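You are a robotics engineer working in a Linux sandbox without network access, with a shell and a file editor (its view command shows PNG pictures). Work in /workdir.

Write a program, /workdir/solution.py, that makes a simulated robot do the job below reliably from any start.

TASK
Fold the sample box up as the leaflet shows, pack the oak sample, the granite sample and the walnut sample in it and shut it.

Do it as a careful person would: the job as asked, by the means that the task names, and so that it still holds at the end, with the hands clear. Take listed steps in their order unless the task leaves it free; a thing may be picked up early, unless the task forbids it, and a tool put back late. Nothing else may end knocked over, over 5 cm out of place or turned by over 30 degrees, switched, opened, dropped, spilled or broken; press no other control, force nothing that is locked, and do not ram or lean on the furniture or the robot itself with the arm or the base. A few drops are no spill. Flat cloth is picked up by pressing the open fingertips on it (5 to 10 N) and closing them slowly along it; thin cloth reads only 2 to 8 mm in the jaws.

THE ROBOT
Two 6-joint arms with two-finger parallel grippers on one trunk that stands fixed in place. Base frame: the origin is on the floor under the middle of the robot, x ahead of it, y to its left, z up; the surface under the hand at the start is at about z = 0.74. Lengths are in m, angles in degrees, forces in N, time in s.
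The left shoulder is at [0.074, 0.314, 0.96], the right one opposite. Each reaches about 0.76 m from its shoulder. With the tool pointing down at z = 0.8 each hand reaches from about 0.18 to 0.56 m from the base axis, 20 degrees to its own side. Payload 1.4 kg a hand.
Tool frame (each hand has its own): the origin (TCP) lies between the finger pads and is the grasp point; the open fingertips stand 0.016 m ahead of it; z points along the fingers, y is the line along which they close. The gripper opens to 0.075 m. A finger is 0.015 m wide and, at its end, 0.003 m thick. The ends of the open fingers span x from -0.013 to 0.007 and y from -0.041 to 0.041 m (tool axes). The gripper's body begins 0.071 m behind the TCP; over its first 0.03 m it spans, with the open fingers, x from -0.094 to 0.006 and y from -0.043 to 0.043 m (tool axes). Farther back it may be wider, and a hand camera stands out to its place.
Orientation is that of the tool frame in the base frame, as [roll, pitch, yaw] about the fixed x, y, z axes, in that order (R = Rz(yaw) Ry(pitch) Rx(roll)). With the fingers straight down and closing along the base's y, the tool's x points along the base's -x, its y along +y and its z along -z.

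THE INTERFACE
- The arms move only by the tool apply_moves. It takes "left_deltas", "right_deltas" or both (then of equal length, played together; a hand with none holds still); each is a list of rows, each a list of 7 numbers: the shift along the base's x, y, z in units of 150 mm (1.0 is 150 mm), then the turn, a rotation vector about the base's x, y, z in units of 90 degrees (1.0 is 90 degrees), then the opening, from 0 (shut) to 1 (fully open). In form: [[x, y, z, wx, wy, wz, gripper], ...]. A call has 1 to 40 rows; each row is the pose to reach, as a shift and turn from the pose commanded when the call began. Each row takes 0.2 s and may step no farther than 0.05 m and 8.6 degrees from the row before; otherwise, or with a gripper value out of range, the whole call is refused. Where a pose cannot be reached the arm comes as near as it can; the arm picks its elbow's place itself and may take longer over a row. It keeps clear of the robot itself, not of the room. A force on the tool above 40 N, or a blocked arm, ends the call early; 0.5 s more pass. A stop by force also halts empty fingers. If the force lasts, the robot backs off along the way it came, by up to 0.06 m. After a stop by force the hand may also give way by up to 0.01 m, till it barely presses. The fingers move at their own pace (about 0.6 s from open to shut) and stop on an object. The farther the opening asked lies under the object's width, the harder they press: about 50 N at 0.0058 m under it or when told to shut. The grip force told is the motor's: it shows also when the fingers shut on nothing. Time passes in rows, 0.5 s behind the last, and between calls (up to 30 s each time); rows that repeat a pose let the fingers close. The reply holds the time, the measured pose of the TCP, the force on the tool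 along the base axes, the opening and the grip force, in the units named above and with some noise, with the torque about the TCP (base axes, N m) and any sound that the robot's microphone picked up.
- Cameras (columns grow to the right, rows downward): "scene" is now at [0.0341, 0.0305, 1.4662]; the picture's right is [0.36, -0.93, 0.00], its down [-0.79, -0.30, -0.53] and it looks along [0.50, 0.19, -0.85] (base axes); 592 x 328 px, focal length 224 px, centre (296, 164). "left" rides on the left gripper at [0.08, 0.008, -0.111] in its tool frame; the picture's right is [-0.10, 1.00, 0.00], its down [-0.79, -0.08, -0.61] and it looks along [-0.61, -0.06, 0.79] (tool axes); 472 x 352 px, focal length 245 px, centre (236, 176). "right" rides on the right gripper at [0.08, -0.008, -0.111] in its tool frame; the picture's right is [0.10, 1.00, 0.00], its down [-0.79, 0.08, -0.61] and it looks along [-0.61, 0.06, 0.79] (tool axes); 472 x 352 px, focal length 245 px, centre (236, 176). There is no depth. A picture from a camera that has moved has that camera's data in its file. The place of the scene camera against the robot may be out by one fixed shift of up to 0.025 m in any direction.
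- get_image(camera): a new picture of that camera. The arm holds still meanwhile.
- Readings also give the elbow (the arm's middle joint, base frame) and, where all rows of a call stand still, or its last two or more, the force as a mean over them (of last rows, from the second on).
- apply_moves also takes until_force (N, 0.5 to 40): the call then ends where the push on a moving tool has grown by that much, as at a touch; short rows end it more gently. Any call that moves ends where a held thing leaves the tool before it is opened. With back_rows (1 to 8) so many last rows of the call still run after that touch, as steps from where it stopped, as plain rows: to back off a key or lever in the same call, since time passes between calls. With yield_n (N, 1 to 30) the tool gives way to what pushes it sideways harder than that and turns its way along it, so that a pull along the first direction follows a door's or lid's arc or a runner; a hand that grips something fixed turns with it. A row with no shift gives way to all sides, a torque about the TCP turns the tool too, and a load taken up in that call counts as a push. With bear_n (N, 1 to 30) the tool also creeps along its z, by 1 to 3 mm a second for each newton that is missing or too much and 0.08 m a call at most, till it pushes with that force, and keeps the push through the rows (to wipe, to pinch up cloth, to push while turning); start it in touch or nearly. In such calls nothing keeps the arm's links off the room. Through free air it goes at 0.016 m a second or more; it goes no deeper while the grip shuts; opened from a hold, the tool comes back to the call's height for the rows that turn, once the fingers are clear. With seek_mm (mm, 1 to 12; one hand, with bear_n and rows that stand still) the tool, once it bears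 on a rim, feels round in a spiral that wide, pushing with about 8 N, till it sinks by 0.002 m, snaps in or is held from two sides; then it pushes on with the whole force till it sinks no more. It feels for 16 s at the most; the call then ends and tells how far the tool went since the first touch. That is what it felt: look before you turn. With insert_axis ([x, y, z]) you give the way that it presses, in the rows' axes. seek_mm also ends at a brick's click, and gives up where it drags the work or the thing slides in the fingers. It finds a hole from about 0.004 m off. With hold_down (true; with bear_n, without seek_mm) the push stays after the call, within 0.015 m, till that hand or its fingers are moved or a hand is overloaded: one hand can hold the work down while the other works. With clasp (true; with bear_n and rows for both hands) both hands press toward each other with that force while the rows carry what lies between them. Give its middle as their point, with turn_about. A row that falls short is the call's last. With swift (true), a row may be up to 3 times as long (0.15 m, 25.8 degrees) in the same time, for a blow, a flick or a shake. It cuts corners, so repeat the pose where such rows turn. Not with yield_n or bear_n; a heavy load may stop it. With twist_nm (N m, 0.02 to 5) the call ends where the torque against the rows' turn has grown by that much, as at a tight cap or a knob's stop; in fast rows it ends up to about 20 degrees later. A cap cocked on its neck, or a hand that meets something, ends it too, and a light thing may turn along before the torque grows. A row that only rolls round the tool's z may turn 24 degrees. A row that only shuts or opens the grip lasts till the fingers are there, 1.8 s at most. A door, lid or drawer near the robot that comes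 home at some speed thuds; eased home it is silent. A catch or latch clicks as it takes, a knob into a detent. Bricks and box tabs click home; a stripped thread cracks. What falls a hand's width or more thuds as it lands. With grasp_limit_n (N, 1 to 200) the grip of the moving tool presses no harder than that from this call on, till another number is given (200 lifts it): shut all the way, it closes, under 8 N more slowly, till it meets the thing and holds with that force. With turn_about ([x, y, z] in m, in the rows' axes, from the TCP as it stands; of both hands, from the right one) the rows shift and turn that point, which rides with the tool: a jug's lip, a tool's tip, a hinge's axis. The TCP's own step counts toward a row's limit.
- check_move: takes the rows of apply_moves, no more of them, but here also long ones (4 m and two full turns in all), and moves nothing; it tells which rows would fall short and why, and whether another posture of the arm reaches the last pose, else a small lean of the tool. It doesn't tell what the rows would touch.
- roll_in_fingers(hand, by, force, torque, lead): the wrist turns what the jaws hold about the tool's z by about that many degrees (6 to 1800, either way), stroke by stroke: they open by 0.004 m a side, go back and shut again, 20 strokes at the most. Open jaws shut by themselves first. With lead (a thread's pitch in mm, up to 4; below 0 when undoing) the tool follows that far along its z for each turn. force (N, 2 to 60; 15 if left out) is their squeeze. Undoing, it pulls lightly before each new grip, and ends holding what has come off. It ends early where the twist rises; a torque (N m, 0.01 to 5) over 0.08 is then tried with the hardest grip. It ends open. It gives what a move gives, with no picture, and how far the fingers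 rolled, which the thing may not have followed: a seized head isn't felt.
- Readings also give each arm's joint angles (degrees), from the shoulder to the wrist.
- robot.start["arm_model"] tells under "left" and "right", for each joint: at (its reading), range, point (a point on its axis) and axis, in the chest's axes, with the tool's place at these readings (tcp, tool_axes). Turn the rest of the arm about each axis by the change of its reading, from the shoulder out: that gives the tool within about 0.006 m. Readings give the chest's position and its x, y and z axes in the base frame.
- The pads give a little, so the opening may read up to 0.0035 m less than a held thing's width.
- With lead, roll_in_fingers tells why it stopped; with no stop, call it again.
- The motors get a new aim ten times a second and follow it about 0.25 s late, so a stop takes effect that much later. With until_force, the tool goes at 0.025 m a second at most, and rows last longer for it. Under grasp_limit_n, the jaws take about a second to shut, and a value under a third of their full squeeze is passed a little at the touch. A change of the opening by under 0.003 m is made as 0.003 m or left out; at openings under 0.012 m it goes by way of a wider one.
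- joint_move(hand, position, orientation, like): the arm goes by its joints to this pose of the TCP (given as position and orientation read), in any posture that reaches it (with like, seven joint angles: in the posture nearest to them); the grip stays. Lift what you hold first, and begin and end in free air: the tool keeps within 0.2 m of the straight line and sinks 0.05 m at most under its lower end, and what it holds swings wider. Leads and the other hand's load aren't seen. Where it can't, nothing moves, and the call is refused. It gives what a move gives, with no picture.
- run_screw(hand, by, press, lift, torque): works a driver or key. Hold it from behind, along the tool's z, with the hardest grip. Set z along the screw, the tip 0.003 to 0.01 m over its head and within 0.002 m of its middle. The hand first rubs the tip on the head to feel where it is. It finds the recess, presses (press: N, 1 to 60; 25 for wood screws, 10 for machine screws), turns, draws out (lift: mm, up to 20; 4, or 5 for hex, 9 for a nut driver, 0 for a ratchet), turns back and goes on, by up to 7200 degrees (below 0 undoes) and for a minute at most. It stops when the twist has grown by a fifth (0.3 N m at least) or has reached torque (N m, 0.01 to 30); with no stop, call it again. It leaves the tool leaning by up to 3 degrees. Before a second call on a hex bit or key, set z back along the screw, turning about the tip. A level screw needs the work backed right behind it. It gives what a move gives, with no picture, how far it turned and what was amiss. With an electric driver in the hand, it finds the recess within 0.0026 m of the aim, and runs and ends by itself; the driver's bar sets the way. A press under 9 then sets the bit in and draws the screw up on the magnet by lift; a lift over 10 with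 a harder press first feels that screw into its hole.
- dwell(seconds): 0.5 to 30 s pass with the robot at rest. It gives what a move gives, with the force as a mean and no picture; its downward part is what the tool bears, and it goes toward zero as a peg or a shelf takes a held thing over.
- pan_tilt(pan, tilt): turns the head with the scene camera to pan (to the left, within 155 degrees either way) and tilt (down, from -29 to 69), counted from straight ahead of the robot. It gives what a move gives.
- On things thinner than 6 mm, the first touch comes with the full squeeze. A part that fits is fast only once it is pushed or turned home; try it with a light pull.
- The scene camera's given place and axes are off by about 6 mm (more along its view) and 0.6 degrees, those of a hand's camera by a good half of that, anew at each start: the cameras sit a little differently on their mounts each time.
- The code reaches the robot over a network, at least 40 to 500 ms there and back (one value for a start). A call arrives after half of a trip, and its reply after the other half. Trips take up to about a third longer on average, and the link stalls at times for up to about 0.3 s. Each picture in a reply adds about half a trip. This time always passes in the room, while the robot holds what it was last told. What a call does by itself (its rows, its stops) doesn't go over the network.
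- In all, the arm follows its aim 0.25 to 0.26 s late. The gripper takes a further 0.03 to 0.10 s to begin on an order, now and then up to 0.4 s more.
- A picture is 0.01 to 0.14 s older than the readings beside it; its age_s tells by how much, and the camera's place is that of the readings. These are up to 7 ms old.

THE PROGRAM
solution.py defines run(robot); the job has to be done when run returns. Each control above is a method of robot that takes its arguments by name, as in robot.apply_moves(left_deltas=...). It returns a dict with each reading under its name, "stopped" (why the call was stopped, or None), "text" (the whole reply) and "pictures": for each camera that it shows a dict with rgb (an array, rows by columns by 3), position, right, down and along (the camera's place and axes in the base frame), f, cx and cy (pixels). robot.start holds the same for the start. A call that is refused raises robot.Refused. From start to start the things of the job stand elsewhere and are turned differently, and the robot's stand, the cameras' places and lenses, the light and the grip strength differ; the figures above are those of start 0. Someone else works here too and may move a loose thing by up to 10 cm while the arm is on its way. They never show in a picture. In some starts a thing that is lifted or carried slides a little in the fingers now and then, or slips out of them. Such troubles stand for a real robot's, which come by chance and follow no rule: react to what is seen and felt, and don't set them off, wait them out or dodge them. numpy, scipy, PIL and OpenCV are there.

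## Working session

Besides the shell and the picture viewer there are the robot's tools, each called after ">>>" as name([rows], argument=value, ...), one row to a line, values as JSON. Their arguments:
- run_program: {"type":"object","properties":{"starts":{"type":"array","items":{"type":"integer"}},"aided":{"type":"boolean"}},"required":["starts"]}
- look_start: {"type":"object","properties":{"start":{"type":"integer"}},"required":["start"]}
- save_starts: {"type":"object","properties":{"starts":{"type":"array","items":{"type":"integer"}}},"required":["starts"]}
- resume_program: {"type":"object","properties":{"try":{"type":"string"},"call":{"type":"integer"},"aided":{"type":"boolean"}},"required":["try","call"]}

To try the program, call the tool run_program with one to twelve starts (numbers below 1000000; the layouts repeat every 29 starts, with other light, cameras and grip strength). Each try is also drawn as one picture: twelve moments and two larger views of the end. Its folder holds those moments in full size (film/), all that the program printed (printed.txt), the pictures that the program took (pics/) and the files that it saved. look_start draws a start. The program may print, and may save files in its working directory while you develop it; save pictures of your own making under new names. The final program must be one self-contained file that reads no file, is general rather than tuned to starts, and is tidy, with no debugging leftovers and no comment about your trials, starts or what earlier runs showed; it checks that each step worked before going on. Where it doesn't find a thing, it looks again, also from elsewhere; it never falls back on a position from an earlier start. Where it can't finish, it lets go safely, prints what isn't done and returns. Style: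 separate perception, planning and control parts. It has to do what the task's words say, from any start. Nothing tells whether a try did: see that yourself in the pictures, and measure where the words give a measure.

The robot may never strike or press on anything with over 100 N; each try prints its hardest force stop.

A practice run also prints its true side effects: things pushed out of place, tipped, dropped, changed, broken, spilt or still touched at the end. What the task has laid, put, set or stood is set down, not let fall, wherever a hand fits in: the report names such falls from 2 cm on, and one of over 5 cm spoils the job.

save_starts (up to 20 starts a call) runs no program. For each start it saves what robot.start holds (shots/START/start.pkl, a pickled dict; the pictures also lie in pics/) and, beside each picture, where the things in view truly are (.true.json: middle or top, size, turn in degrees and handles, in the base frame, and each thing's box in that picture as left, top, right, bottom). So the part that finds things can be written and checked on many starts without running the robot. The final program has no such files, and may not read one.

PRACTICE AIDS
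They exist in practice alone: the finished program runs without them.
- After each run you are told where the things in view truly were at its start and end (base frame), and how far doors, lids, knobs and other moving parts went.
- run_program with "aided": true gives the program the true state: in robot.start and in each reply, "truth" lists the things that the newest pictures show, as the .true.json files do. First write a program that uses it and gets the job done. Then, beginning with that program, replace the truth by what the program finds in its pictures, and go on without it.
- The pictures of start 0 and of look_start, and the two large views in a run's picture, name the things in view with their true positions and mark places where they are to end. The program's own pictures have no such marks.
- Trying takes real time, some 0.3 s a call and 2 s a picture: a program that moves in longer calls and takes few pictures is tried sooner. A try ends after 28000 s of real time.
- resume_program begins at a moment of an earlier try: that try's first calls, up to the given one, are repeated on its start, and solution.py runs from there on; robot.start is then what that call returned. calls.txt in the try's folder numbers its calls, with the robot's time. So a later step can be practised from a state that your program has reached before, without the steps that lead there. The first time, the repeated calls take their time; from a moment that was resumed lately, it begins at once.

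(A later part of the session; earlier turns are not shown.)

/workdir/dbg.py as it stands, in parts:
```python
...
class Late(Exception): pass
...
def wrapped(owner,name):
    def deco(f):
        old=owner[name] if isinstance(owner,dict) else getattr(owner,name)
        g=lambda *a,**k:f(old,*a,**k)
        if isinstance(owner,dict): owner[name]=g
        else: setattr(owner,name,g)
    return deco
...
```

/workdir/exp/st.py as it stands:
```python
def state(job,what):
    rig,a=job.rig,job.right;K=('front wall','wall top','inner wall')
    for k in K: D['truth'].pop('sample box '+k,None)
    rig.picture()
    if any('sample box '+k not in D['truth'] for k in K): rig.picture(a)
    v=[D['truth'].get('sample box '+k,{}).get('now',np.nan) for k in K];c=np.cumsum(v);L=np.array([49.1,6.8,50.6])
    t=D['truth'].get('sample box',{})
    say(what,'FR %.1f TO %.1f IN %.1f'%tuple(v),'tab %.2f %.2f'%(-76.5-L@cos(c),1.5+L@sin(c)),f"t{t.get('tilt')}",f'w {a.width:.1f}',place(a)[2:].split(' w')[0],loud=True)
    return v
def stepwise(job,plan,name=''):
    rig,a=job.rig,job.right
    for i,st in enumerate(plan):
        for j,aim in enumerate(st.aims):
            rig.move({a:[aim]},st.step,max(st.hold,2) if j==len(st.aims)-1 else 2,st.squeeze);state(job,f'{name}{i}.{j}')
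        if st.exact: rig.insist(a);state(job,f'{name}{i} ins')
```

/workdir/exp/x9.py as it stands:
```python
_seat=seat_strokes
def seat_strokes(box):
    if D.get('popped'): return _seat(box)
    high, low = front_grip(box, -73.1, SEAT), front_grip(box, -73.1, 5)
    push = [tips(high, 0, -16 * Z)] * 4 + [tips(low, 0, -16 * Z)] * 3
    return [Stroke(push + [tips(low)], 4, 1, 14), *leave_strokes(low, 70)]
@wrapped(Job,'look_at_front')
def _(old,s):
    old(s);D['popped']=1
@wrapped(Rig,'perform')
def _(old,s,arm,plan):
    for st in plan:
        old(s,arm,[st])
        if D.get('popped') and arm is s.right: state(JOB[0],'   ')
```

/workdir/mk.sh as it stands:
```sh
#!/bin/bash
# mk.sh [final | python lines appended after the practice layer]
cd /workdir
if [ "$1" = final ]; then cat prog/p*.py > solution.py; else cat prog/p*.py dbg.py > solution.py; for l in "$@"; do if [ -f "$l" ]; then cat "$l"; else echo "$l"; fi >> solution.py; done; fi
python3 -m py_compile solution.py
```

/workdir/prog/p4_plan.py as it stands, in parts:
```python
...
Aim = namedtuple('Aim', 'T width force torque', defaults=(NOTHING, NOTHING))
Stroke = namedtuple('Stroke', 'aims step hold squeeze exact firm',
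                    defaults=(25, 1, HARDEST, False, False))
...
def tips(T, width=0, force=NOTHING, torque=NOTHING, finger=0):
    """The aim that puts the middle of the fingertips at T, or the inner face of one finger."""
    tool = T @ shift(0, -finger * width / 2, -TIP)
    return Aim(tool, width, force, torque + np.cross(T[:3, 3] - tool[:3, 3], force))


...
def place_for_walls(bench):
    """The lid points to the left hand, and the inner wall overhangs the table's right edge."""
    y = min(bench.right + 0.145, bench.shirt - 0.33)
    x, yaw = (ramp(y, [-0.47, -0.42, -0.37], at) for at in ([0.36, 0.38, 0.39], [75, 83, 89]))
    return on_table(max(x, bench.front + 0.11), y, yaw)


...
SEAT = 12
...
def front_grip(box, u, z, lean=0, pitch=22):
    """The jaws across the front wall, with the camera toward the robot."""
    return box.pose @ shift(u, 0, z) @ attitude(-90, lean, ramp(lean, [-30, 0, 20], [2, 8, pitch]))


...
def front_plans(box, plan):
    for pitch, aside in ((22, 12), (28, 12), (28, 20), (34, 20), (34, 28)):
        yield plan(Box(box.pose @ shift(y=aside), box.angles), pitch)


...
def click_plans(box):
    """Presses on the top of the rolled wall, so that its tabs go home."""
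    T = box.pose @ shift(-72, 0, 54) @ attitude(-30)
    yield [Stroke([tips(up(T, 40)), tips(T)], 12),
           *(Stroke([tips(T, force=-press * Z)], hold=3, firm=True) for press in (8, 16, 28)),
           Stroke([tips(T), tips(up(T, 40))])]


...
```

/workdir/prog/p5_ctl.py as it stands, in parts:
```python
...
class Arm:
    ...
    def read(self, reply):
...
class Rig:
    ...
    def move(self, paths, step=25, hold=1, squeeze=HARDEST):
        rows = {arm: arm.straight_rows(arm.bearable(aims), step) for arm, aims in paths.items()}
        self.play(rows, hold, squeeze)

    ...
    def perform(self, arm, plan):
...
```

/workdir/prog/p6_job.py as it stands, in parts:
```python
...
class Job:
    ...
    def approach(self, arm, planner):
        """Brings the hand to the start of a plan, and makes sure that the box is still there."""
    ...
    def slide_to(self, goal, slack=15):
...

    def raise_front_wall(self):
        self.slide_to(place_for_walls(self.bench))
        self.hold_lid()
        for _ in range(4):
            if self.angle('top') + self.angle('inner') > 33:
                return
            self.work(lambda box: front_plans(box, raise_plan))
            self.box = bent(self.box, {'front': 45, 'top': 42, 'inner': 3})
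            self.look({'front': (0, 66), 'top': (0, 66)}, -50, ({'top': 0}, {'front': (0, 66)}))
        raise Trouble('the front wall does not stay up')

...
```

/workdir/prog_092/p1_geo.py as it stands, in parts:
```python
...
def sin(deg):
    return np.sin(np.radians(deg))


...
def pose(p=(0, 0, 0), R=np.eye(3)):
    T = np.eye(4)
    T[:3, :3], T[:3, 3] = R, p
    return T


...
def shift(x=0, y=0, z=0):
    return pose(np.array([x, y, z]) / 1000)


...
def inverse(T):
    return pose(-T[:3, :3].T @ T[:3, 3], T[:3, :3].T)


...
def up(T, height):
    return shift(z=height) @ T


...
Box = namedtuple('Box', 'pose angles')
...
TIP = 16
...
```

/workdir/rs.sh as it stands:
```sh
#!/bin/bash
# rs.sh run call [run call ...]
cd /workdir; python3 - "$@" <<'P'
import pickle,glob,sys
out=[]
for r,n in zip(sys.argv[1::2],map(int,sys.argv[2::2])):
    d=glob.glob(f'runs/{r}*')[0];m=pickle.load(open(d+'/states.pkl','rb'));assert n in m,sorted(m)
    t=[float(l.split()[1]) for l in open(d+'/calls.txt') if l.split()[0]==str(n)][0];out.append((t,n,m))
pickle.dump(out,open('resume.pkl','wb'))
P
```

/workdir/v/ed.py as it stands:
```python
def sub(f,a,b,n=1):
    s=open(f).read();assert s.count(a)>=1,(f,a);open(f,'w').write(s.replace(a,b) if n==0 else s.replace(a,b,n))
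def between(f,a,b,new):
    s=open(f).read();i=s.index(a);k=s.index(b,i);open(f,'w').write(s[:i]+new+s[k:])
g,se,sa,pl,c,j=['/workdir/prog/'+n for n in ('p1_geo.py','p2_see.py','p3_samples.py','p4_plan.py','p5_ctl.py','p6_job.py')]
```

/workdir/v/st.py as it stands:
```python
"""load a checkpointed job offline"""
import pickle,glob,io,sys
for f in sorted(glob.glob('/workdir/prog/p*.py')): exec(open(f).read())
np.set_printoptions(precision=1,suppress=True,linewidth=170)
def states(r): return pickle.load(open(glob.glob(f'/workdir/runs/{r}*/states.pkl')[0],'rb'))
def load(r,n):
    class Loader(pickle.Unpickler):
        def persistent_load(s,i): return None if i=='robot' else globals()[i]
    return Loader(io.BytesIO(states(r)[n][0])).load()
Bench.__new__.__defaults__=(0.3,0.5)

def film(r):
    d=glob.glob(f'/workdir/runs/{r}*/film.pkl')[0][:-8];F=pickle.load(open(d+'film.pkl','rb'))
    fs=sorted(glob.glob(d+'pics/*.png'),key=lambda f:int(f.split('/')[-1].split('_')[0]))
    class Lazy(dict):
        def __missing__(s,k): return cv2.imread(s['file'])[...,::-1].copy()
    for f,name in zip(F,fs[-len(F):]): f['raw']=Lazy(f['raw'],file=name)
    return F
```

>>> resume_program(try="086_start124", call=293, aided=true)

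```text
start 124: the program ran to its end; ended at 716 s after 61 calls; force stops 0; side effects: none; picture: runs/093_start124/film.png
truly, at the start (base frame, m): sample box middle [0.413, -0.183, 0.741], turned -108.0 degrees; oak sample middle [0.532, 0.275, 0.758], turned -177.0 degrees; sample box inside top [0.414, -0.184, 0.743], turned -108.0 degrees; granite sample middle [0.538, 0.169, 0.758], turned -177.0 degrees; walnut sample middle [0.544, 0.064, 0.758], turned -177.0 degrees; orange work t-shirt middle [0.337, 0.173, 0.751], its own corners (two of the hem, then the upper outer ends) [[0.292, 0.33, 0.749], [0.384, 0.33, 0.75], [0.437, 0.228, 0.75], [0.236, 0.228, 0.75]], the middle of its top edge [0.337, 0.356, 0.742], 28% lying open; sample box wall top middle [0.29, -0.143, 0.741], turned to -0.0 degrees (shut 90.0, open 0.0); sample box front wall middle [0.316, -0.152, 0.741], turned to -0.0 degrees (shut 90.0, open 0.0); sample box inner wall middle [0.264, -0.135, 0.741], turned to -0.0 degrees (shut 90.0, open 0.0); sample box left front ear middle [0.354, -0.032, 0.741], turned to -0.0 degrees (shut 90.0, open 0.0); sample box left side middle [0.452, -0.063, 0.741], turned to 0.0 degrees (shut 90.0, open 0.0); sample box right front ear middle [0.276, -0.271, 0.741], turned to -0.0 degrees (shut 90.0, open 0.0); sample board middle [0.538, 0.169, 0.744], turned -177.0 degrees; sample box right side middle [0.374, -0.303, 0.741], turned to 0.0 degrees (shut 90.0, open 0.0); sample box back wall middle [0.509, -0.215, 0.741], turned to -0.0 degrees (shut 90.0, open 0.0); sample box left back ear middle [0.548, -0.095, 0.741], turned to 0.0 degrees (shut 90.0, open 0.0)
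truly, at the end (base frame, m): sample box middle [0.383, -0.325, 0.742], turned 0.0 degrees; oak sample middle [0.532, 0.275, 0.758], turned -177.0 degrees; sample box inside top [0.383, -0.324, 0.743], turned 0.0 degrees; granite sample middle [0.538, 0.169, 0.758], turned -177.0 degrees; walnut sample middle [0.544, 0.064, 0.758], turned -177.0 degrees; sample box wall top middle [0.383, -0.399, 0.791], turned to 89.4 degrees (shut 90.0, open 0.0); sample box left side middle [0.282, -0.325, 0.766], turned to 89.2 degrees (shut 90.0, open 0.0); sample box front wall middle [0.383, -0.402, 0.766], turned to 89.4 degrees (shut 90.0, open 0.0); sample box inner wall middle [0.383, -0.395, 0.767], turned to 89.8 degrees (shut 90.0, open 0.0); orange work t-shirt middle [0.337, 0.173, 0.751], its own corners (two of the hem, then the upper outer ends) [[0.292, 0.33, 0.749], [0.384, 0.33, 0.75], [0.437, 0.228, 0.75], [0.236, 0.228, 0.75]], the middle of its top edge [0.337, 0.356, 0.742], 28% lying open; sample box right front ear middle [0.456, -0.399, 0.766], turned to 89.6 degrees (shut 90.0, open 0.0); sample box left back ear middle [0.276, -0.225, 0.766], turned to -12.2 degrees (shut 90.0, open 0.0); sample box right side middle [0.485, -0.326, 0.766], turned to 89.2 degrees (shut 90.0, open 0.0); sample box back wall middle [0.384, -0.224, 0.742], turned to -0.1 degrees (shut 90.0, open 0.0); sample box right back ear middle [0.49, -0.225, 0.766], turned to -10.1 degrees (shut 90.0, open 0.0); sample box left lid wing middle [0.268, -0.125, 0.742], turned to 0.3 degrees (shut 90.0, open 0.0)
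truly, parts that move: sample box wall top turns from 90 (shut) to 0 (open) degrees: -0 at the start, -0 to 98.2 on the way, 89.4 at the end; sample box front wall turns from 90 (shut) to 0 (open) degrees: -0 at the start, -0 to 90.8 on the way, 89.4 at the end; sample box inner wall turns from 90 (shut) to 0 (open) degrees: -0 at the start, -0 to 106.9 on the way, 89.8 at the end; sample box left front ear turns from 90 (shut) to 0 (open) degrees: -0 at the start, -0 to 98.6 on the way, 89.6 at the end; sample box left side turns from 90 (shut) to 0 (open) degrees: 0 at the start, 0 to 91.2 on the way, 89.2 at the end; sample box right front ear turns from 90 (shut) to 0 (open) degrees: -0 at the start, -0 to 98.2 on the way, 89.6 at the end; sample box right side turns from 90 (shut) to 0 (open) degrees: 0 at the start, 0 to 91.4 on the way, 89.2 at the end; sample box back wall turns from 90 (shut) to 0 (open) degrees: -0 at the start, -0.8 to 0.1 on the way, -0.1 at the end
[324] says: heard: click, click
[337]     FR 89.5 TO 80.0 IN 99.0 tab -68.92 1.25 t0 w 0.0 tip [-73   2  55] err [-1  0  1] [0 0 0] F [ 0 -1  3]
[339]     FR 89.5 TO 80.0 IN 99.0 tab -68.92 1.25 t0 w 0.0 tip [-72   3  53] err [ 1  0 -1] [0 0 0] F [ 1 -1 10]
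[341]     FR 89.5 TO 83.2 IN 95.9 tab -68.95 0.88 t0 w 0.0 tip [-72   3  53] err [ 0  1 -1] [0 0 0] F [-1 -3 16]
[343]     FR 89.6 TO 89.3 IN 89.8 tab -68.90 0.14 t0 w 0.0 tip [-71   7  48] err [ 1  4 -6] [1 0 0] F [ 0  2 26]
[345]     FR 89.4 TO 89.4 IN 89.8 tab -68.98 0.15 t0 w 0.0 tip [-73   1  95] err [ 0 -1  1] [-1  0 -1] F [-1 -1 -1]
[354] DONE
4@293 5@332 134s
```

```bash
cd /workdir; cut -c1-150 runs/093_start124/log.txt
```

```text
[293] STEP 4 rolling over the front wall 0s
[298]   hover 134 0.90 [ 0.4 -0.1  0. ]
[299]     r tip [  30 -107   23] err [ 0 -1  1] [0 0 0] F [0 0 1] w49/50 
[300]     r tip [  31 -106   22] err [0 0 0] [1 0 0] F [ 0 -1  2] w2/0 
[301]     r tip [ 43 -99  24] err [0 1 1] [0 0 0] F [-1  5  0] w2/0 
[302]     r tip [ 42 -99  24] err [0 1 2] [0 0 0] F [0 3 1] w50/50 
[303]     r tip [ 42 -99  86] err [-1  1  4] [0 0 0] F [ 0  0 -2] w50/50 
[309]   track 466 0.87 0.2s
[309] look at 0.394 -0.334 89 off [-2.3 -1. ] -1.1 t0 FR 43/42 S- 85/85
[312]   hover 157 0.87 [-1.7  0.5  0.3]
[313]     l tip [259   8  -1] err [ 3  6 -5] [ 1 -1  0] F [ 1  0 14] w0/0 
[316]   hover 165 0.89 [-1.6 -1.2  0.4]
[317]     r tip [-175    3   60] err [ 0  0 -1] [0 0 0] F [ 0 -1  1] w60/60 
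[318]     before r tip [-76   4  62] err [ 2  0 -1] [1 0 0] F [-5 -3  1] w57/56
[318]     r tip [-76   4  62] err [ 2  0 -1] [1 0 0] F [-5 -3  1] w57/56 
[319]     before r tip [-66   4  50] err [-4  1 -2] [1 1 0] F [-4  0  6] w43/44
[320]     r tip [-66   4  50] err [-3  1 -2] [1 1 0] F [-5  0  7] w43/44 
[321]     before r tip [-62   6  10] err [ 2 -5 -2] [ 0 -1  0] F [-1 -1  7] w31/31
[322]     r tip [-63  10   6] err [ 2  0 -6] [0 0 0] F [ 0 -3  5] w31/31 
[323]     r tip [-73   8   6] err [ 1 -2 -6] [ 0 -1  0] F [0 1 2] w8/0 
[324] says: heard: click, click
[324]     r tip [-75   8   5] err [ 0 -2  0] [0 0 0] F [1 1 5] w9/0 
[325]     r tip [-76   8   5] err [-1 -2  0] [0 0 0] F [0 1 2] w70/70 
[326]     r tip [-73  18  64] err [ 2 -1 -1] [0 0 0] F [ 0  0 -2] w70/70 
[332]   track 368 0.71 0.4s
[332]   track 418 0.81 0.2s
[332]   track 363 0.71 0.3s
[332] look at 0.395 -0.335 89 off [-0.3 -1.9] -0.8 t0 FR 91/42 TO 90/80 IN 90/99 S+ 89/89 FE+ 87/90 S- 91/89
[332] STEP 5 locking the front wall 88s
[335]   hover 187 0.87 [-0.4  1.3 -0.7]
[336]     r tip [-73   2  55] err [-1  0  1] [0 0 0] F [ 0 -1  3] w0/0 
[337]     FR 89.5 TO 80.0 IN 99.0 tab -68.92 1.25 t0 w 0.0 tip [-73   2  55] err [-1  0  1] [0 0 0] F [ 0 -1  3]
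[338]     r tip [-72   3  53] err [ 1  0 -1] [0 0 0] F [ 1 -1 10] w0/0 
[339]     FR 89.5 TO 80.0 IN 99.0 tab -68.92 1.25 t0 w 0.0 tip [-72   3  53] err [ 1  0 -1] [0 0 0] F [ 1 -1 10]
[340]     r tip [-72   3  53] err [ 0  1 -1] [0 0 0] F [-1 -3 16] w0/0 
[341]     FR 89.5 TO 83.2 IN 95.9 tab -68.95 0.88 t0 w 0.0 tip [-72   3  53] err [ 0  1 -1] [0 0 0] F [-1 -3 16]
[342]     r tip [-71   7  48] err [ 1  4 -6] [1 0 0] F [ 0  2 26] w0/0 
[343]     FR 89.6 TO 89.3 IN 89.8 tab -68.90 0.14 t0 w 0.0 tip [-71   7  48] err [ 1  4 -6] [1 0 0] F [ 0  2 26]
[344]     r tip [-73   1  95] err [ 0 -1  1] [-1  0 -1] F [-1 -1 -1] w0/0 
[345]     FR 89.4 TO 89.4 IN 89.8 tab -68.98 0.15 t0 w 0.0 tip [-73   1  95] err [ 0 -1  1] [-1  0 -1] F [-1 -1 -1]
[351]   track 347 0.65 0.4s
[351]   track 399 0.78 0.2s
[351]   track 358 0.71 0.4s
[351] look at 0.395 -0.335 89 off [-0.3 -2.1] -0.8 t0 FR 91/89 TO 90/89 IN 90/90
[354] DONE
[354] {'apply_moves': [36, 117.5], 'check_move': [10, 5.1], 'get_image': [15, 8.1]}
```

```bash
cd /workdir; python3 - <<'P'
exec(open('/workdir/v/ed.py').read())
sub(j,'''    def raise_front_wall(self):
        self.slide_to(place_for_walls(self.bench))''','''    def raise_front_wall(self):
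        self.slide_to(place_for_walls(self.bench), 22)''')
sub(pl,"for press in (8, 16, 28))","for press in (8, 16, 24, 32))")
P
./mk.sh "STOP=6" exp/st.py exp/x9.py
```

```text
(no output)
```

>>> resume_program(try="086_start124", call=293, aided=true)

```text
start 124: the program ran to its end; ended at 679 s after 44 calls; force stops 0; side effects: none; picture: runs/094_start124/film.png
truly, at the start (base frame, m): sample box middle [0.413, -0.183, 0.741], turned -108.0 degrees; oak sample middle [0.532, 0.275, 0.758], turned -177.0 degrees; sample box inside top [0.414, -0.184, 0.743], turned -108.0 degrees; granite sample middle [0.538, 0.169, 0.758], turned -177.0 degrees; walnut sample middle [0.544, 0.064, 0.758], turned -177.0 degrees; orange work t-shirt middle [0.337, 0.173, 0.751], its own corners (two of the hem, then the upper outer ends) [[0.292, 0.33, 0.749], [0.384, 0.33, 0.75], [0.437, 0.228, 0.75], [0.236, 0.228, 0.75]], the middle of its top edge [0.337, 0.356, 0.742], 28% lying open; sample box wall top middle [0.29, -0.143, 0.741], turned to -0.0 degrees (shut 90.0, open 0.0); sample box front wall middle [0.316, -0.152, 0.741], turned to -0.0 degrees (shut 90.0, open 0.0); sample box inner wall middle [0.264, -0.135, 0.741], turned to -0.0 degrees (shut 90.0, open 0.0); sample box left front ear middle [0.354, -0.032, 0.741], turned to -0.0 degrees (shut 90.0, open 0.0); sample box left side middle [0.452, -0.063, 0.741], turned to 0.0 degrees (shut 90.0, open 0.0); sample box right front ear middle [0.276, -0.271, 0.741], turned to -0.0 degrees (shut 90.0, open 0.0); sample board middle [0.538, 0.169, 0.744], turned -177.0 degrees; sample box right side middle [0.374, -0.303, 0.741], turned to 0.0 degrees (shut 90.0, open 0.0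); sample box back wall middle [0.509, -0.215, 0.741], turned to -0.0 degrees (shut 90.0, open 0.0); sample box left back ear middle [0.548, -0.095, 0.741], turned to 0.0 degrees (shut 90.0, open 0.0)
truly, at the end (base frame, m): sample box middle [0.387, -0.34, 0.742], turned 2.0 degrees; oak sample middle [0.532, 0.275, 0.758], turned -177.0 degrees; sample box inside top [0.387, -0.338, 0.743], turned 2.0 degrees; granite sample middle [0.538, 0.169, 0.758], turned -177.0 degrees; walnut sample middle [0.544, 0.064, 0.758], turned -177.0 degrees; sample box wall top middle [0.389, -0.413, 0.791], turned to 89.4 degrees (shut 90.0, open 0.0); sample box left side middle [0.285, -0.343, 0.766], turned to 89.2 degrees (shut 90.0, open 0.0); sample box front wall middle [0.389, -0.417, 0.766], turned to 89.4 degrees (shut 90.0, open 0.0); sample box inner wall middle [0.389, -0.409, 0.767], turned to 89.7 degrees (shut 90.0, open 0.0); orange work t-shirt middle [0.337, 0.173, 0.751], its own corners (two of the hem, then the upper outer ends) [[0.292, 0.33, 0.749], [0.384, 0.33, 0.75], [0.437, 0.228, 0.75], [0.236, 0.228, 0.75]], the middle of its top edge [0.337, 0.356, 0.742], 28% lying open; sample box right front ear middle [0.462, -0.411, 0.766], turned to 89.6 degrees (shut 90.0, open 0.0); sample box left back ear middle [0.276, -0.244, 0.766], turned to -12.2 degrees (shut 90.0, open 0.0); sample box right side middle [0.489, -0.336, 0.766], turned to 89.2 degrees (shut 90.0, open 0.0); sample box back wall middle [0.383, -0.239, 0.742], turned to -0.0 degrees (shut 90.0, open 0.0); sample box right back ear middle [0.49, -0.236, 0.766], turned to -10.1 degrees (shut 90.0, open 0.0); sample box left lid wing middle [0.264, -0.144, 0.742], turned to 0.1 degrees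 (shut 90.0, open 0.0)
truly, parts that move: sample box wall top turns from 90 (shut) to 0 (open) degrees: -0 at the start, -0 to 97.5 on the way, 89.4 at the end; sample box front wall turns from 90 (shut) to 0 (open) degrees: -0 at the start, -0 to 91.6 on the way, 89.4 at the end; sample box inner wall turns from 90 (shut) to 0 (open) degrees: -0 at the start, -0 to 109.7 on the way, 89.7 at the end; sample box left front ear turns from 90 (shut) to 0 (open) degrees: -0 at the start, -0 to 99.6 on the way, 89.6 at the end; sample box left side turns from 90 (shut) to 0 (open) degrees: 0 at the start, 0 to 90.2 on the way, 89.2 at the end; sample box right front ear turns from 90 (shut) to 0 (open) degrees: -0 at the start, -0 to 99.8 on the way, 89.6 at the end; sample box right side turns from 90 (shut) to 0 (open) degrees: 0 at the start, 0 to 90.2 on the way, 89.2 at the end; sample box back wall turns from 90 (shut) to 0 (open) degrees: -0 at the start, -0.2 to -0 on the way, -0 at the end
[305] says: heard: click, click
[318]     FR 89.5 TO 79.9 IN 99.2 tab -69.01 1.26 t0 w 0.0 tip [-72   5  55] err [0 2 1] [0 0 0] F [0 0 2]
[320]     FR 89.5 TO 79.9 IN 99.1 tab -68.92 1.27 t0 w 0.0 tip [-72   6  53] err [ 1  3 -1] [ 0  0 -1] F [ 1 -2 10]
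[322]     FR 89.5 TO 82.5 IN 96.6 tab -68.96 0.96 t0 w 0.0 tip [-71   6  53] err [ 1  3 -1] [ 0  0 -1] F [ 1  1 17]
[324]     FR 89.6 TO 88.9 IN 90.2 tab -68.90 0.19 t0 w 0.0 tip [-70   7  51] err [ 3  4 -3] [0 0 0] F [ 0  1 24]
[326]     FR 89.6 TO 89.4 IN 89.8 tab -68.98 0.13 t0 w 0.0 tip [-69  11  47] err [ 3  8 -7] [ 1 -1 -1] F [ 1  1 30]
[328]     FR 89.4 TO 89.4 IN 89.7 tab -68.89 0.16 t0 w 0.0 tip [-73   1  98] err [ 0 -2  4] [ 0  0 -1] F [ 1  0 -2]
[337] DONE
4@293 5@313 94s
```

```bash
cd /workdir; grep -v "r tip.*w[0-9]*/" runs/094_start124/log.txt | cut -c1-150
```

```text
[293] STEP 4 rolling over the front wall 0s
[296]   hover 156 0.85 [-1.6 -0.8  0.3]
[305] says: heard: click, click
[313]   track 382 0.73 0.4s
[313]   track 416 0.80 0.2s
[313]   track 377 0.73 0.4s
[313] look at 0.398 -0.350 91 off [-1.1 -1.9] -0.7 t0 FR 91/42 TO 90/80 IN 90/99 S+ 89/89 FE+ 87/90 S- 90/89
[313] STEP 5 locking the front wall 53s
[316]   hover 192 0.86 [-0.7  1.7 -0.7]
[318]     FR 89.5 TO 79.9 IN 99.2 tab -69.01 1.26 t0 w 0.0 tip [-72   5  55] err [0 2 1] [0 0 0] F [0 0 2]
[320]     FR 89.5 TO 79.9 IN 99.1 tab -68.92 1.27 t0 w 0.0 tip [-72   6  53] err [ 1  3 -1] [ 0  0 -1] F [ 1 -2 10]
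[322]     FR 89.5 TO 82.5 IN 96.6 tab -68.96 0.96 t0 w 0.0 tip [-71   6  53] err [ 1  3 -1] [ 0  0 -1] F [ 1  1 17]
[324]     FR 89.6 TO 88.9 IN 90.2 tab -68.90 0.19 t0 w 0.0 tip [-70   7  51] err [ 3  4 -3] [0 0 0] F [ 0  1 24]
[326]     FR 89.6 TO 89.4 IN 89.8 tab -68.98 0.13 t0 w 0.0 tip [-69  11  47] err [ 3  8 -7] [ 1 -1 -1] F [ 1  1 30]
[328]     FR 89.4 TO 89.4 IN 89.7 tab -68.89 0.16 t0 w 0.0 tip [-73   1  98] err [ 0 -2  4] [ 0  0 -1] F [ 1  0 -2]
[334]   track 355 0.69 0.4s
[334]   track 390 0.76 0.2s
[334]   track 360 0.63 0.4s
[334] look at 0.398 -0.351 91 off [-1.4 -2.3] -0.8 t0 FR 91/89 TO 90/89 IN 90/90
[337] DONE
[337] {'check_move': [6, 3.5], 'apply_moves': [26, 81.0], 'get_image': [12, 6.2]}
```

```bash
cd /workdir; python3 - <<'P'
s=open('exp/x9.py').read()
a=s.index("    high, low");b=s.index("@wrapped(Job,'look_at_front')")
s=s[:a]+'''    T=front_grip(box,-73.1,SEAT,8)
    return [Stroke([tips(T,0,-5*Z,-0.4*box.pose[:3,1])],3,3,20),Stroke([tips(T,75)],hold=4),Stroke([tips(up(T,80),75)])]
'''+s[b:]
open('exp/x9.py','w').write(s)
P
./mk.sh "STOP=6" exp/st.py exp/x9.py
```

```text
(no output)
```

>>> resume_program(try="086_start124", call=293, aided=true)

```text
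start 124: the program ran to its end; ended at 677 s after 44 calls; force stops 0; side effects: none; picture: runs/095_start124/film.png
truly, at the start (base frame, m): sample box middle [0.413, -0.183, 0.741], turned -108.0 degrees; oak sample middle [0.532, 0.275, 0.758], turned -177.0 degrees; sample box inside top [0.414, -0.184, 0.743], turned -108.0 degrees; granite sample middle [0.538, 0.169, 0.758], turned -177.0 degrees; walnut sample middle [0.544, 0.064, 0.758], turned -177.0 degrees; orange work t-shirt middle [0.337, 0.173, 0.751], its own corners (two of the hem, then the upper outer ends) [[0.292, 0.33, 0.749], [0.384, 0.33, 0.75], [0.437, 0.228, 0.75], [0.236, 0.228, 0.75]], the middle of its top edge [0.337, 0.356, 0.742], 28% lying open; sample box wall top middle [0.29, -0.143, 0.741], turned to -0.0 degrees (shut 90.0, open 0.0); sample box front wall middle [0.316, -0.152, 0.741], turned to -0.0 degrees (shut 90.0, open 0.0); sample box inner wall middle [0.264, -0.135, 0.741], turned to -0.0 degrees (shut 90.0, open 0.0); sample box left front ear middle [0.354, -0.032, 0.741], turned to -0.0 degrees (shut 90.0, open 0.0); sample box left side middle [0.452, -0.063, 0.741], turned to 0.0 degrees (shut 90.0, open 0.0); sample box right front ear middle [0.276, -0.271, 0.741], turned to -0.0 degrees (shut 90.0, open 0.0); sample board middle [0.538, 0.169, 0.744], turned -177.0 degrees; sample box right side middle [0.374, -0.303, 0.741], turned to 0.0 degrees (shut 90.0, open 0.0); sample box back wall middle [0.509, -0.215, 0.741], turned to -0.0 degrees (shut 90.0, open 0.0); sample box left back ear middle [0.548, -0.095, 0.741], turned to 0.0 degrees (shut 90.0, open 0.0)
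truly, at the end (base frame, m): sample box middle [0.382, -0.34, 0.741], turned 1.0 degrees; oak sample middle [0.532, 0.275, 0.758], turned -177.0 degrees; sample box inside top [0.382, -0.338, 0.743], turned 1.0 degrees; granite sample middle [0.538, 0.169, 0.758], turned -177.0 degrees; walnut sample middle [0.544, 0.064, 0.758], turned -177.0 degrees; sample box wall top middle [0.384, -0.414, 0.791], turned to 89.3 degrees (shut 90.0, open 0.0); sample box left side middle [0.28, -0.342, 0.766], turned to 89.2 degrees (shut 90.0, open 0.0); sample box front wall middle [0.384, -0.417, 0.766], turned to 89.4 degrees (shut 90.0, open 0.0); sample box inner wall middle [0.384, -0.41, 0.767], turned to 89.9 degrees (shut 90.0, open 0.0); orange work t-shirt middle [0.337, 0.173, 0.751], its own corners (two of the hem, then the upper outer ends) [[0.292, 0.33, 0.749], [0.384, 0.33, 0.75], [0.437, 0.228, 0.75], [0.236, 0.228, 0.75]], the middle of its top edge [0.337, 0.356, 0.742], 28% lying open; sample box right front ear middle [0.456, -0.412, 0.766], turned to 89.6 degrees (shut 90.0, open 0.0); sample box left back ear middle [0.272, -0.242, 0.766], turned to -12.2 degrees (shut 90.0, open 0.0); sample box right side middle [0.484, -0.338, 0.766], turned to 89.2 degrees (shut 90.0, open 0.0); sample box back wall middle [0.38, -0.239, 0.741], turned to 0.0 degrees (shut 90.0, open 0.0); sample box right back ear middle [0.487, -0.237, 0.766], turned to -10.1 degrees (shut 90.0, open 0.0); sample box left lid wing middle [0.262, -0.142, 0.742], turned to 0.1 degrees (shut 90.0, open 0.0)
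truly, parts that move: sample box wall top turns from 90 (shut) to 0 (open) degrees: -0 at the start, -0 to 97.3 on the way, 89.3 at the end; sample box front wall turns from 90 (shut) to 0 (open) degrees: -0 at the start, -0 to 91.6 on the way, 89.4 at the end; sample box inner wall turns from 90 (shut) to 0 (open) degrees: -0 at the start, -0 to 109.7 on the way, 89.9 at the end; sample box left front ear turns from 90 (shut) to 0 (open) degrees: -0 at the start, -0 to 99.5 on the way, 89.6 at the end; sample box left side turns from 90 (shut) to 0 (open) degrees: 0 at the start, 0 to 90.2 on the way, 89.2 at the end; sample box right front ear turns from 90 (shut) to 0 (open) degrees: -0 at the start, -0 to 99.8 on the way, 89.6 at the end; sample box right side turns from 90 (shut) to 0 (open) degrees: 0 at the start, 0 to 90.2 on the way, 89.2 at the end; sample box back wall turns from 90 (shut) to 0 (open) degrees: -0 at the start, -7.7 to 0.1 on the way, 0 at the end
[318]     FR 89.6 TO 76.8 IN 102.2 tab -69.00 1.61 t0 w 0.0 tip [-73   4  54] err [-1  1  0] [0 0 0] F [0 0 3]
[319] says: heard: click, click
[320]     FR 89.5 TO 81.3 IN 97.8 tab -68.98 1.10 t0 w 0.0 tip [-72   4  53] err [ 0  2 -1] [ 0  0 -1] F [ 0  0 11]
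[322]     FR 89.5 TO 84.3 IN 94.8 tab -68.93 0.75 t0 w 0.0 tip [-72   4  52] err [ 1  2 -2] [ 0  0 -1] F [ 0 -3 17]
[324]     FR 89.5 TO 88.9 IN 90.2 tab -68.89 0.20 t0 w 0.0 tip [-71   6  51] err [ 1  4 -3] [ 0  0 -1] F [ 1  2 26]
[326]     FR 89.5 TO 89.2 IN 89.9 tab -68.89 0.17 t0 w 0.0 tip [-71   9  47] err [ 2  7 -7] [ 1 -1  0] F [ 0 -2 31]
[328]     FR 89.4 TO 89.3 IN 89.9 tab -68.98 0.17 t0 w 0.0 tip [-74   4  95] err [-2  2  1] [ 0  0 -1] F [ 0  1 -2]
[337] DONE
4@293 5@313 100s
```

```bash
cd /workdir; grep -v "r tip.*w[0-9]*/" runs/095_start124/log.txt | cut -c1-150
```

```text
[293] STEP 4 rolling over the front wall 0s
[296]   hover 161 0.88 [-1.7 -0.7  0.2]
[313]   track 371 0.71 0.4s
[313]   track 424 0.82 0.2s
[313]   track 358 0.69 0.4s
[313] look at 0.393 -0.351 91 off [-0.8 -2.2] -0.5 t0 FR 91/90 TO 90/76 IN 90/103 S+ 88/88 FE+ 87/90 S- 90/88
[313] STEP 5 locking the front wall 52s
[316]   hover 190 0.86 [-0.7  1.4 -0.8]
[318]     FR 89.6 TO 76.8 IN 102.2 tab -69.00 1.61 t0 w 0.0 tip [-73   4  54] err [-1  1  0] [0 0 0] F [0 0 3]
[319] says: heard: click, click
[320]     FR 89.5 TO 81.3 IN 97.8 tab -68.98 1.10 t0 w 0.0 tip [-72   4  53] err [ 0  2 -1] [ 0  0 -1] F [ 0  0 11]
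[322]     FR 89.5 TO 84.3 IN 94.8 tab -68.93 0.75 t0 w 0.0 tip [-72   4  52] err [ 1  2 -2] [ 0  0 -1] F [ 0 -3 17]
[324]     FR 89.5 TO 88.9 IN 90.2 tab -68.89 0.20 t0 w 0.0 tip [-71   6  51] err [ 1  4 -3] [ 0  0 -1] F [ 1  2 26]
[326]     FR 89.5 TO 89.2 IN 89.9 tab -68.89 0.17 t0 w 0.0 tip [-71   9  47] err [ 2  7 -7] [ 1 -1  0] F [ 0 -2 31]
[328]     FR 89.4 TO 89.3 IN 89.9 tab -68.98 0.17 t0 w 0.0 tip [-74   4  95] err [-2  2  1] [ 0  0 -1] F [ 0  1 -2]
[334]   track 364 0.72 0.4s
[334]   track 392 0.77 0.2s
[334]   track 355 0.62 0.4s
[334] look at 0.393 -0.351 90 off [-0.9 -2.8] -0.7 t0 TO 90/89 IN 90/90
[337] DONE
[337] {'check_move': [6, 4.1], 'apply_moves': [26, 86.6], 'get_image': [12, 6.4]}
```

```bash
cd /workdir; ./rs.sh 086_start124 293 086_start124 313 086_start147 319 086_start175 314; cat > exp/x9.py <<'P'
@wrapped(Rig,'perform')
def _(old,s,arm,plan):
    for st in plan:
        old(s,arm,[st])
        if arm is s.right: state(JOB[0],'   ')
P
./mk.sh "STOP=6" exp/st.py exp/x9.py
```

```text
(no output)
```

>>> resume_program(try="086_start124", call=313, aided=true)

```text
start 124: the program ran to its end; ended at 783 s after 102 calls; force stops 0; side effects: none; picture: runs/096_start124/film.png
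truly, at the start (base frame, m): sample box middle [0.413, -0.183, 0.741], turned -108.0 degrees; oak sample middle [0.532, 0.275, 0.758], turned -177.0 degrees; sample box inside top [0.414, -0.184, 0.743], turned -108.0 degrees; granite sample middle [0.538, 0.169, 0.758], turned -177.0 degrees; walnut sample middle [0.544, 0.064, 0.758], turned -177.0 degrees; orange work t-shirt middle [0.337, 0.173, 0.751], its own corners (two of the hem, then the upper outer ends) [[0.292, 0.33, 0.749], [0.384, 0.33, 0.75], [0.437, 0.228, 0.75], [0.236, 0.228, 0.75]], the middle of its top edge [0.337, 0.356, 0.742], 28% lying open; sample box wall top middle [0.29, -0.143, 0.741], turned to -0.0 degrees (shut 90.0, open 0.0); sample box front wall middle [0.316, -0.152, 0.741], turned to -0.0 degrees (shut 90.0, open 0.0); sample box inner wall middle [0.264, -0.135, 0.741], turned to -0.0 degrees (shut 90.0, open 0.0); sample box left front ear middle [0.354, -0.032, 0.741], turned to -0.0 degrees (shut 90.0, open 0.0); sample box left side middle [0.452, -0.063, 0.741], turned to 0.0 degrees (shut 90.0, open 0.0); sample box right front ear middle [0.276, -0.271, 0.741], turned to -0.0 degrees (shut 90.0, open 0.0); sample board middle [0.538, 0.169, 0.744], turned -177.0 degrees; sample box right side middle [0.374, -0.303, 0.741], turned to 0.0 degrees (shut 90.0, open 0.0); sample box back wall middle [0.509, -0.215, 0.741], turned to -0.0 degrees (shut 90.0, open 0.0); sample box left back ear middle [0.548, -0.095, 0.741], turned to 0.0 degrees (shut 90.0, open 0.0)
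truly, at the end (base frame, m): sample box middle [0.386, -0.338, 0.741], turned 2.0 degrees; oak sample middle [0.532, 0.275, 0.758], turned -177.0 degrees; sample box inside top [0.386, -0.337, 0.743], turned 2.0 degrees; granite sample middle [0.538, 0.169, 0.758], turned -177.0 degrees; walnut sample middle [0.544, 0.064, 0.758], turned -177.0 degrees; sample box wall top middle [0.388, -0.412, 0.791], turned to 89.3 degrees (shut 90.0, open 0.0); sample box left side middle [0.284, -0.342, 0.766], turned to 89.2 degrees (shut 90.0, open 0.0); sample box front wall middle [0.388, -0.415, 0.766], turned to 89.4 degrees (shut 90.0, open 0.0); sample box inner wall middle [0.388, -0.408, 0.767], turned to 89.9 degrees (shut 90.0, open 0.0); orange work t-shirt middle [0.337, 0.173, 0.751], its own corners (two of the hem, then the upper outer ends) [[0.292, 0.33, 0.749], [0.384, 0.33, 0.75], [0.437, 0.228, 0.75], [0.236, 0.228, 0.75]], the middle of its top edge [0.337, 0.356, 0.742], 28% lying open; sample box right front ear middle [0.461, -0.41, 0.766], turned to 89.6 degrees (shut 90.0, open 0.0); sample box left back ear middle [0.275, -0.242, 0.766], turned to -12.2 degrees (shut 90.0, open 0.0); sample box right side middle [0.488, -0.335, 0.766], turned to 89.2 degrees (shut 90.0, open 0.0); sample box back wall middle [0.382, -0.237, 0.741], turned to -0.0 degrees (shut 90.0, open 0.0); sample box right back ear middle [0.489, -0.235, 0.766], turned to -10.1 degrees (shut 90.0, open 0.0); sample box left lid wing middle [0.264, -0.142, 0.742], turned to 0.1 degrees (shut 90.0, open 0.0)
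truly, parts that move: sample box wall top turns from 90 (shut) to 0 (open) degrees: -0 at the start, -0 to 97.4 on the way, 89.3 at the end; sample box front wall turns from 90 (shut) to 0 (open) degrees: -0 at the start, -0 to 91.6 on the way, 89.4 at the end; sample box inner wall turns from 90 (shut) to 0 (open) degrees: -0 at the start, -0 to 109.9 on the way, 89.9 at the end; sample box left front ear turns from 90 (shut) to 0 (open) degrees: -0 at the start, -0 to 99.5 on the way, 91 at the end; sample box left side turns from 90 (shut) to 0 (open) degrees: 0 at the start, 0 to 90.2 on the way, 89.2 at the end; sample box right front ear turns from 90 (shut) to 0 (open) degrees: -0 at the start, -0 to 99.8 on the way, 89.6 at the end; sample box right side turns from 90 (shut) to 0 (open) degrees: 0 at the start, 0 to 90.2 on the way, 89.2 at the end; sample box back wall turns from 90 (shut) to 0 (open) degrees: -0 at the start, -0.6 to 2.7 on the way, -0 at the end
4.7 tip [-91   9  41] err [-2  1  0] [0 0 0] F [ 0 -2  1]
[347]     FR 88.0 TO 47.9 IN 59.6 tab -24.57 41.78 t0 w 75.0 tip [-43  10  56] err [ 2 -1  0] [0 0 1] F [-4 -1  2]
[349]     FR 87.5 TO 60.6 IN 79.8 tab -38.95 16.60 t0 w 33.5 tip [-62   7  26] err [ 1  2 -2] [2 0 0] F [1 2 4]
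[351]     FR 87.8 TO 69.2 IN 83.4 tab -47.13 9.22 t0 w 30.9 tip [-62  13   4] err [ 2  2 -8] [1 0 0] F [-2 -1  2]
[353]     FR 90.0 TO 70.6 IN 109.6 tab -70.26 2.26 t0 w 8.5 tip [-74  14   6] err [ 0  3 -6] [1 0 0] F [2 3 0]
[355]     FR 90.5 TO 74.1 IN 106.1 tab -70.13 1.81 t2 w 12.3 tip [-75  14  11] err [ 2  3 -3] [ 0 -2 -1] F [-3  0  7]
[357]     FR 89.8 TO 69.7 IN 108.6 tab -68.62 2.41 t0 w 44.2 tip [-78  11  17] err [0 0 3] [0 0 0] F [0 1 2]
[359]     FR 89.8 TO 69.7 IN 108.5 tab -68.54 2.41 t0 w 44.2 tip [-63  15  76] err [ 1 -1  4] [0 0 0] F [-1  0 -1]
[370]     FR 51.4 TO 51.0 IN 64.4 tab -56.41 58.07 t0 w 75.0 tip [-89   8  40] err [0 0 0] [0 0 0] F [0 0 2]
[373]     FR 89.1 TO 48.2 IN 60.2 tab -24.02 39.99 t1 w 75.0 tip [-42  11  56] err [3 0 0] [0 0 0] F [-4 -3  0]
[375]     FR 87.4 TO 60.5 IN 78.4 tab -38.01 17.58 t0 w 34.7 tip [-60   7  26] err [ 2  3 -4] [1 0 0] F [-1  2  4]
[377]     FR 87.9 TO 69.8 IN 84.3 tab -48.25 8.47 t0 w 30.7 tip [-63  13   4] err [ 1  2 -8] [0 0 0] F [-3 -2  3]
[379]     FR 90.0 TO 70.5 IN 109.6 tab -70.18 2.27 t0 w 8.5 tip [-73  14   6] err [ 1  2 -6] [0 0 0] F [1 2 0]
[381]     FR 90.5 TO 73.5 IN 106.7 tab -70.15 1.88 t2 w 13.0 tip [-75  13  10] err [ 2  2 -4] [ 0 -2 -1] F [-6 -2  7]
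[383]     FR 89.7 TO 73.0 IN 105.8 tab -68.94 2.04 t0 w 43.8 tip [-76  11  16] err [2 0 2] [0 0 0] F [-1  0  1]
[385]     FR 89.7 TO 73.6 IN 105.3 tab -69.01 1.97 t0 w 43.8 tip [-62  17  71] err [ 2  0 -1] [0 0 0] F [-1  1 -3]
[396]     FR 89.6 TO 75.1 IN 103.8 tab -68.96 1.81 t0 w 0.0 tip [-73   5  55] err [0 3 1] [0 0 0] F [ 0 -1  2]
[397] says: heard: click, click
[398]     FR 89.5 TO 80.6 IN 98.5 tab -68.99 1.18 t0 w 0.0 tip [-72   5  53] err [ 1  3 -1] [0 0 0] F [ 0  3 10]
[400]     FR 89.5 TO 81.5 IN 97.6 tab -68.98 1.08 t0 w 0.0 tip [-72   5  53] err [ 1  4 -1] [0 0 0] F [ 1 -1 18]
[402]     FR 89.6 TO 88.7 IN 90.5 tab -68.99 0.21 t0 w 0.0 tip [-71   7  51] err [ 2  6 -3] [0 0 0] F [ 0  1 24]
[404]     FR 89.6 TO 89.3 IN 89.9 tab -68.98 0.14 t0 w 0.0 tip [-70  10  47] err [ 2  8 -7] [ 1 -1  0] F [ 0 -1 31]
[406]     FR 89.4 TO 89.3 IN 89.9 tab -68.98 0.17 t0 w 0.0 tip [-74   4  93] err [-1  2 -1] [ 0  0 -1] F [ 1  0 -2]
[415] DONE
4@313 5@391 259s
```

```bash
cd /workdir; grep -v "^\[[0-9]*\]     r tip" runs/096_start124/log.txt | cut -c1-150 | head -40
```

```text
[313] STEP 4 rolling over the front wall 53s
[316]   hover 148 0.74 [-1.  -0.5  0. ]
[318]     FR 51.5 TO 53.0 IN 62.7 tab -56.02 57.72 t0 w 75.0 tip [-88   9  39] err [ 1  1 -1] [0 0 0] F [-2 -2  1]
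[319]     before r tip [-40   8  58] err [ 5 -3  3] [ 0 -1  0] F [-7 -2 -1] w75/75
[321]     FR 86.9 TO 50.7 IN 60.7 tab -26.09 39.23 t1 w 75.0 tip [-43  10  56] err [ 3 -1  1] [0 0 0] F [-3 -1  1]
[322]     before r tip [-61   7  26] err [ 2  2 -2] [1 0 0] F [-1  3  3] w33/34
[323]     FR 87.4 TO 62.2 IN 78.0 tab -38.74 16.62 t0 w 33.3 tip [-61   7  26] err [ 2  2 -2] [1 0 0] F [-1  3  3]
[324]     before r tip [-61  11   4] err [ 3  0 -8] [ 0 -1  0] F [-3 -4  1] w31/31
[325]     FR 88.0 TO 69.8 IN 82.3 tab -46.69 9.27 t0 w 31.2 tip [-61  11   4] err [ 3  0 -8] [ 0 -1  0] F [-3 -4  1]
[327]     FR 90.0 TO 70.2 IN 109.9 tab -70.19 2.30 t0 w 8.5 tip [-73  12   6] err [ 1  1 -6] [0 0 0] F [1 2 1]
[329]     FR 90.5 TO 73.6 IN 106.6 tab -70.15 1.86 t3 w 12.1 tip [-75  12  12] err [ 3  1 -1] [-1 -2 -1] F [-4  0  8]
[331]     FR 89.8 TO 69.8 IN 108.5 tab -68.62 2.40 t0 w 43.6 tip [-74  11  16] err [4 0 3] [-1  0  0] F [0 0 2]
[333]     FR 89.8 TO 69.8 IN 108.4 tab -68.53 2.40 t0 w 43.6 tip [-63  16  73] err [ 1 -1  1] [0 0 0] F [-1 -3 -3]
[339]   track 368 0.68 0.4s
[339]   track 329 0.64 0.2s
[339]   track 439 0.86 0.4s
[339] look at 0.396 -0.349 91 off [-1.9 -1.3] -1.1 t0 FR 50/90
[342]   hover 150 0.74 [-0.7 -1.   0.1]
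[344]     FR 51.4 TO 51.1 IN 64.2 tab -56.42 58.15 t0 w 74.7 tip [-91   9  41] err [-2  1  0] [0 0 0] F [ 0 -2  1]
[345]     before r tip [-41  10  59] err [ 4 -1  3] [ 0 -1  1] F [-7 -3  1] w75/75
[347]     FR 88.0 TO 47.9 IN 59.6 tab -24.57 41.78 t0 w 75.0 tip [-43  10  56] err [ 2 -1  0] [0 0 1] F [-4 -1  2]
[348]     before r tip [-62   7  26] err [ 1  2 -2] [2 0 0] F [1 2 4] w34/33
[349]     FR 87.5 TO 60.6 IN 79.8 tab -38.95 16.60 t0 w 33.5 tip [-62   7  26] err [ 1  2 -2] [2 0 0] F [1 2 4]
[350]     before r tip [-62  13   4] err [ 2  2 -8] [1 0 0] F [-2 -1  2] w31/31
[351]     FR 87.8 TO 69.2 IN 83.4 tab -47.13 9.22 t0 w 30.9 tip [-62  13   4] err [ 2  2 -8] [1 0 0] F [-2 -1  2]
[353]     FR 90.0 TO 70.6 IN 109.6 tab -70.26 2.26 t0 w 8.5 tip [-74  14   6] err [ 0  3 -6] [1 0 0] F [2 3 0]
[355]     FR 90.5 TO 74.1 IN 106.1 tab -70.13 1.81 t2 w 12.3 tip [-75  14  11] err [ 2  3 -3] [ 0 -2 -1] F [-3  0  7]
[357]     FR 89.8 TO 69.7 IN 108.6 tab -68.62 2.41 t0 w 44.2 tip [-78  11  17] err [0 0 3] [0 0 0] F [0 1 2]
[359]     FR 89.8 TO 69.7 IN 108.5 tab -68.54 2.41 t0 w 44.2 tip [-63  15  76] err [ 1 -1  4] [0 0 0] F [-1  0 -1]
[365]   track 364 0.67 0.4s
[365]   track 318 0.62 0.2s
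[365]   track 414 0.82 0.3s
[365] look at 0.396 -0.349 91 off [-2.1 -1.3] -1.1 t0 FR 51/90
[368]   hover 147 0.76 [-0.8 -0.7  0. ]
[370]     FR 51.4 TO 51.0 IN 64.4 tab -56.41 58.07 t0 w 75.0 tip [-89   8  40] err [0 0 0] [0 0 0] F [0 0 2]
[371]     before r tip [-40  11  57] err [5 0 2] [ 0 -1  0] F [-7 -2 -1] w75/75
[373]     FR 89.1 TO 48.2 IN 60.2 tab -24.02 39.99 t1 w 75.0 tip [-42  11  56] err [3 0 0] [0 0 0] F [-4 -3  0]
[374]     before r tip [-60   7  26] err [ 2  3 -4] [1 0 0] F [-1  2  4] w35/35
[375]     FR 87.4 TO 60.5 IN 78.4 tab -38.01 17.58 t0 w 34.7 tip [-60   7  26] err [ 2  3 -4] [1 0 0] F [-1  2  4]
[376]     before r tip [-63  13   4] err [ 1  2 -8] [0 0 0] F [-3 -2  3] w31/31
```

```bash
cd /workdir; cat > exp/x9.py <<'P'
def roll(job):
    rig,a=job.rig,job.right;box=job.box
    plan=job.approach(a,lambda box:front_plans(box,roll_plan))
    rig.perform(a,plan[:5]);state(job,'shut')
    aim=plan[4].aims[-1]
    box=Box(aim.T@shift(z=TIP)@inverse(front_grip(Box(np.eye(4),{}),-73.1,SEAT)),box.angles)
    for lean in (0,3,6,9,12,15,18):
        w=9+25*sin(lean)
        t=tips(front_grip(box,-68.6,SEAT,-lean),w,-(10+lean*0.8)*Z,1.0*min(lean/6,1)*box.pose[:3,1],finger=1)
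        rig.move({a:[t._replace(width=0)]},3,3);state(job,f'lean{lean}')
    for w in (25,40): rig.move({a:[Aim(t.T,w)]},3,3);v=state(job,f'w{w}')
    raise Late()
Job.roll_front_wall=roll
P
./mk.sh exp/st.py exp/x9.py
```

```text
(no output)
```

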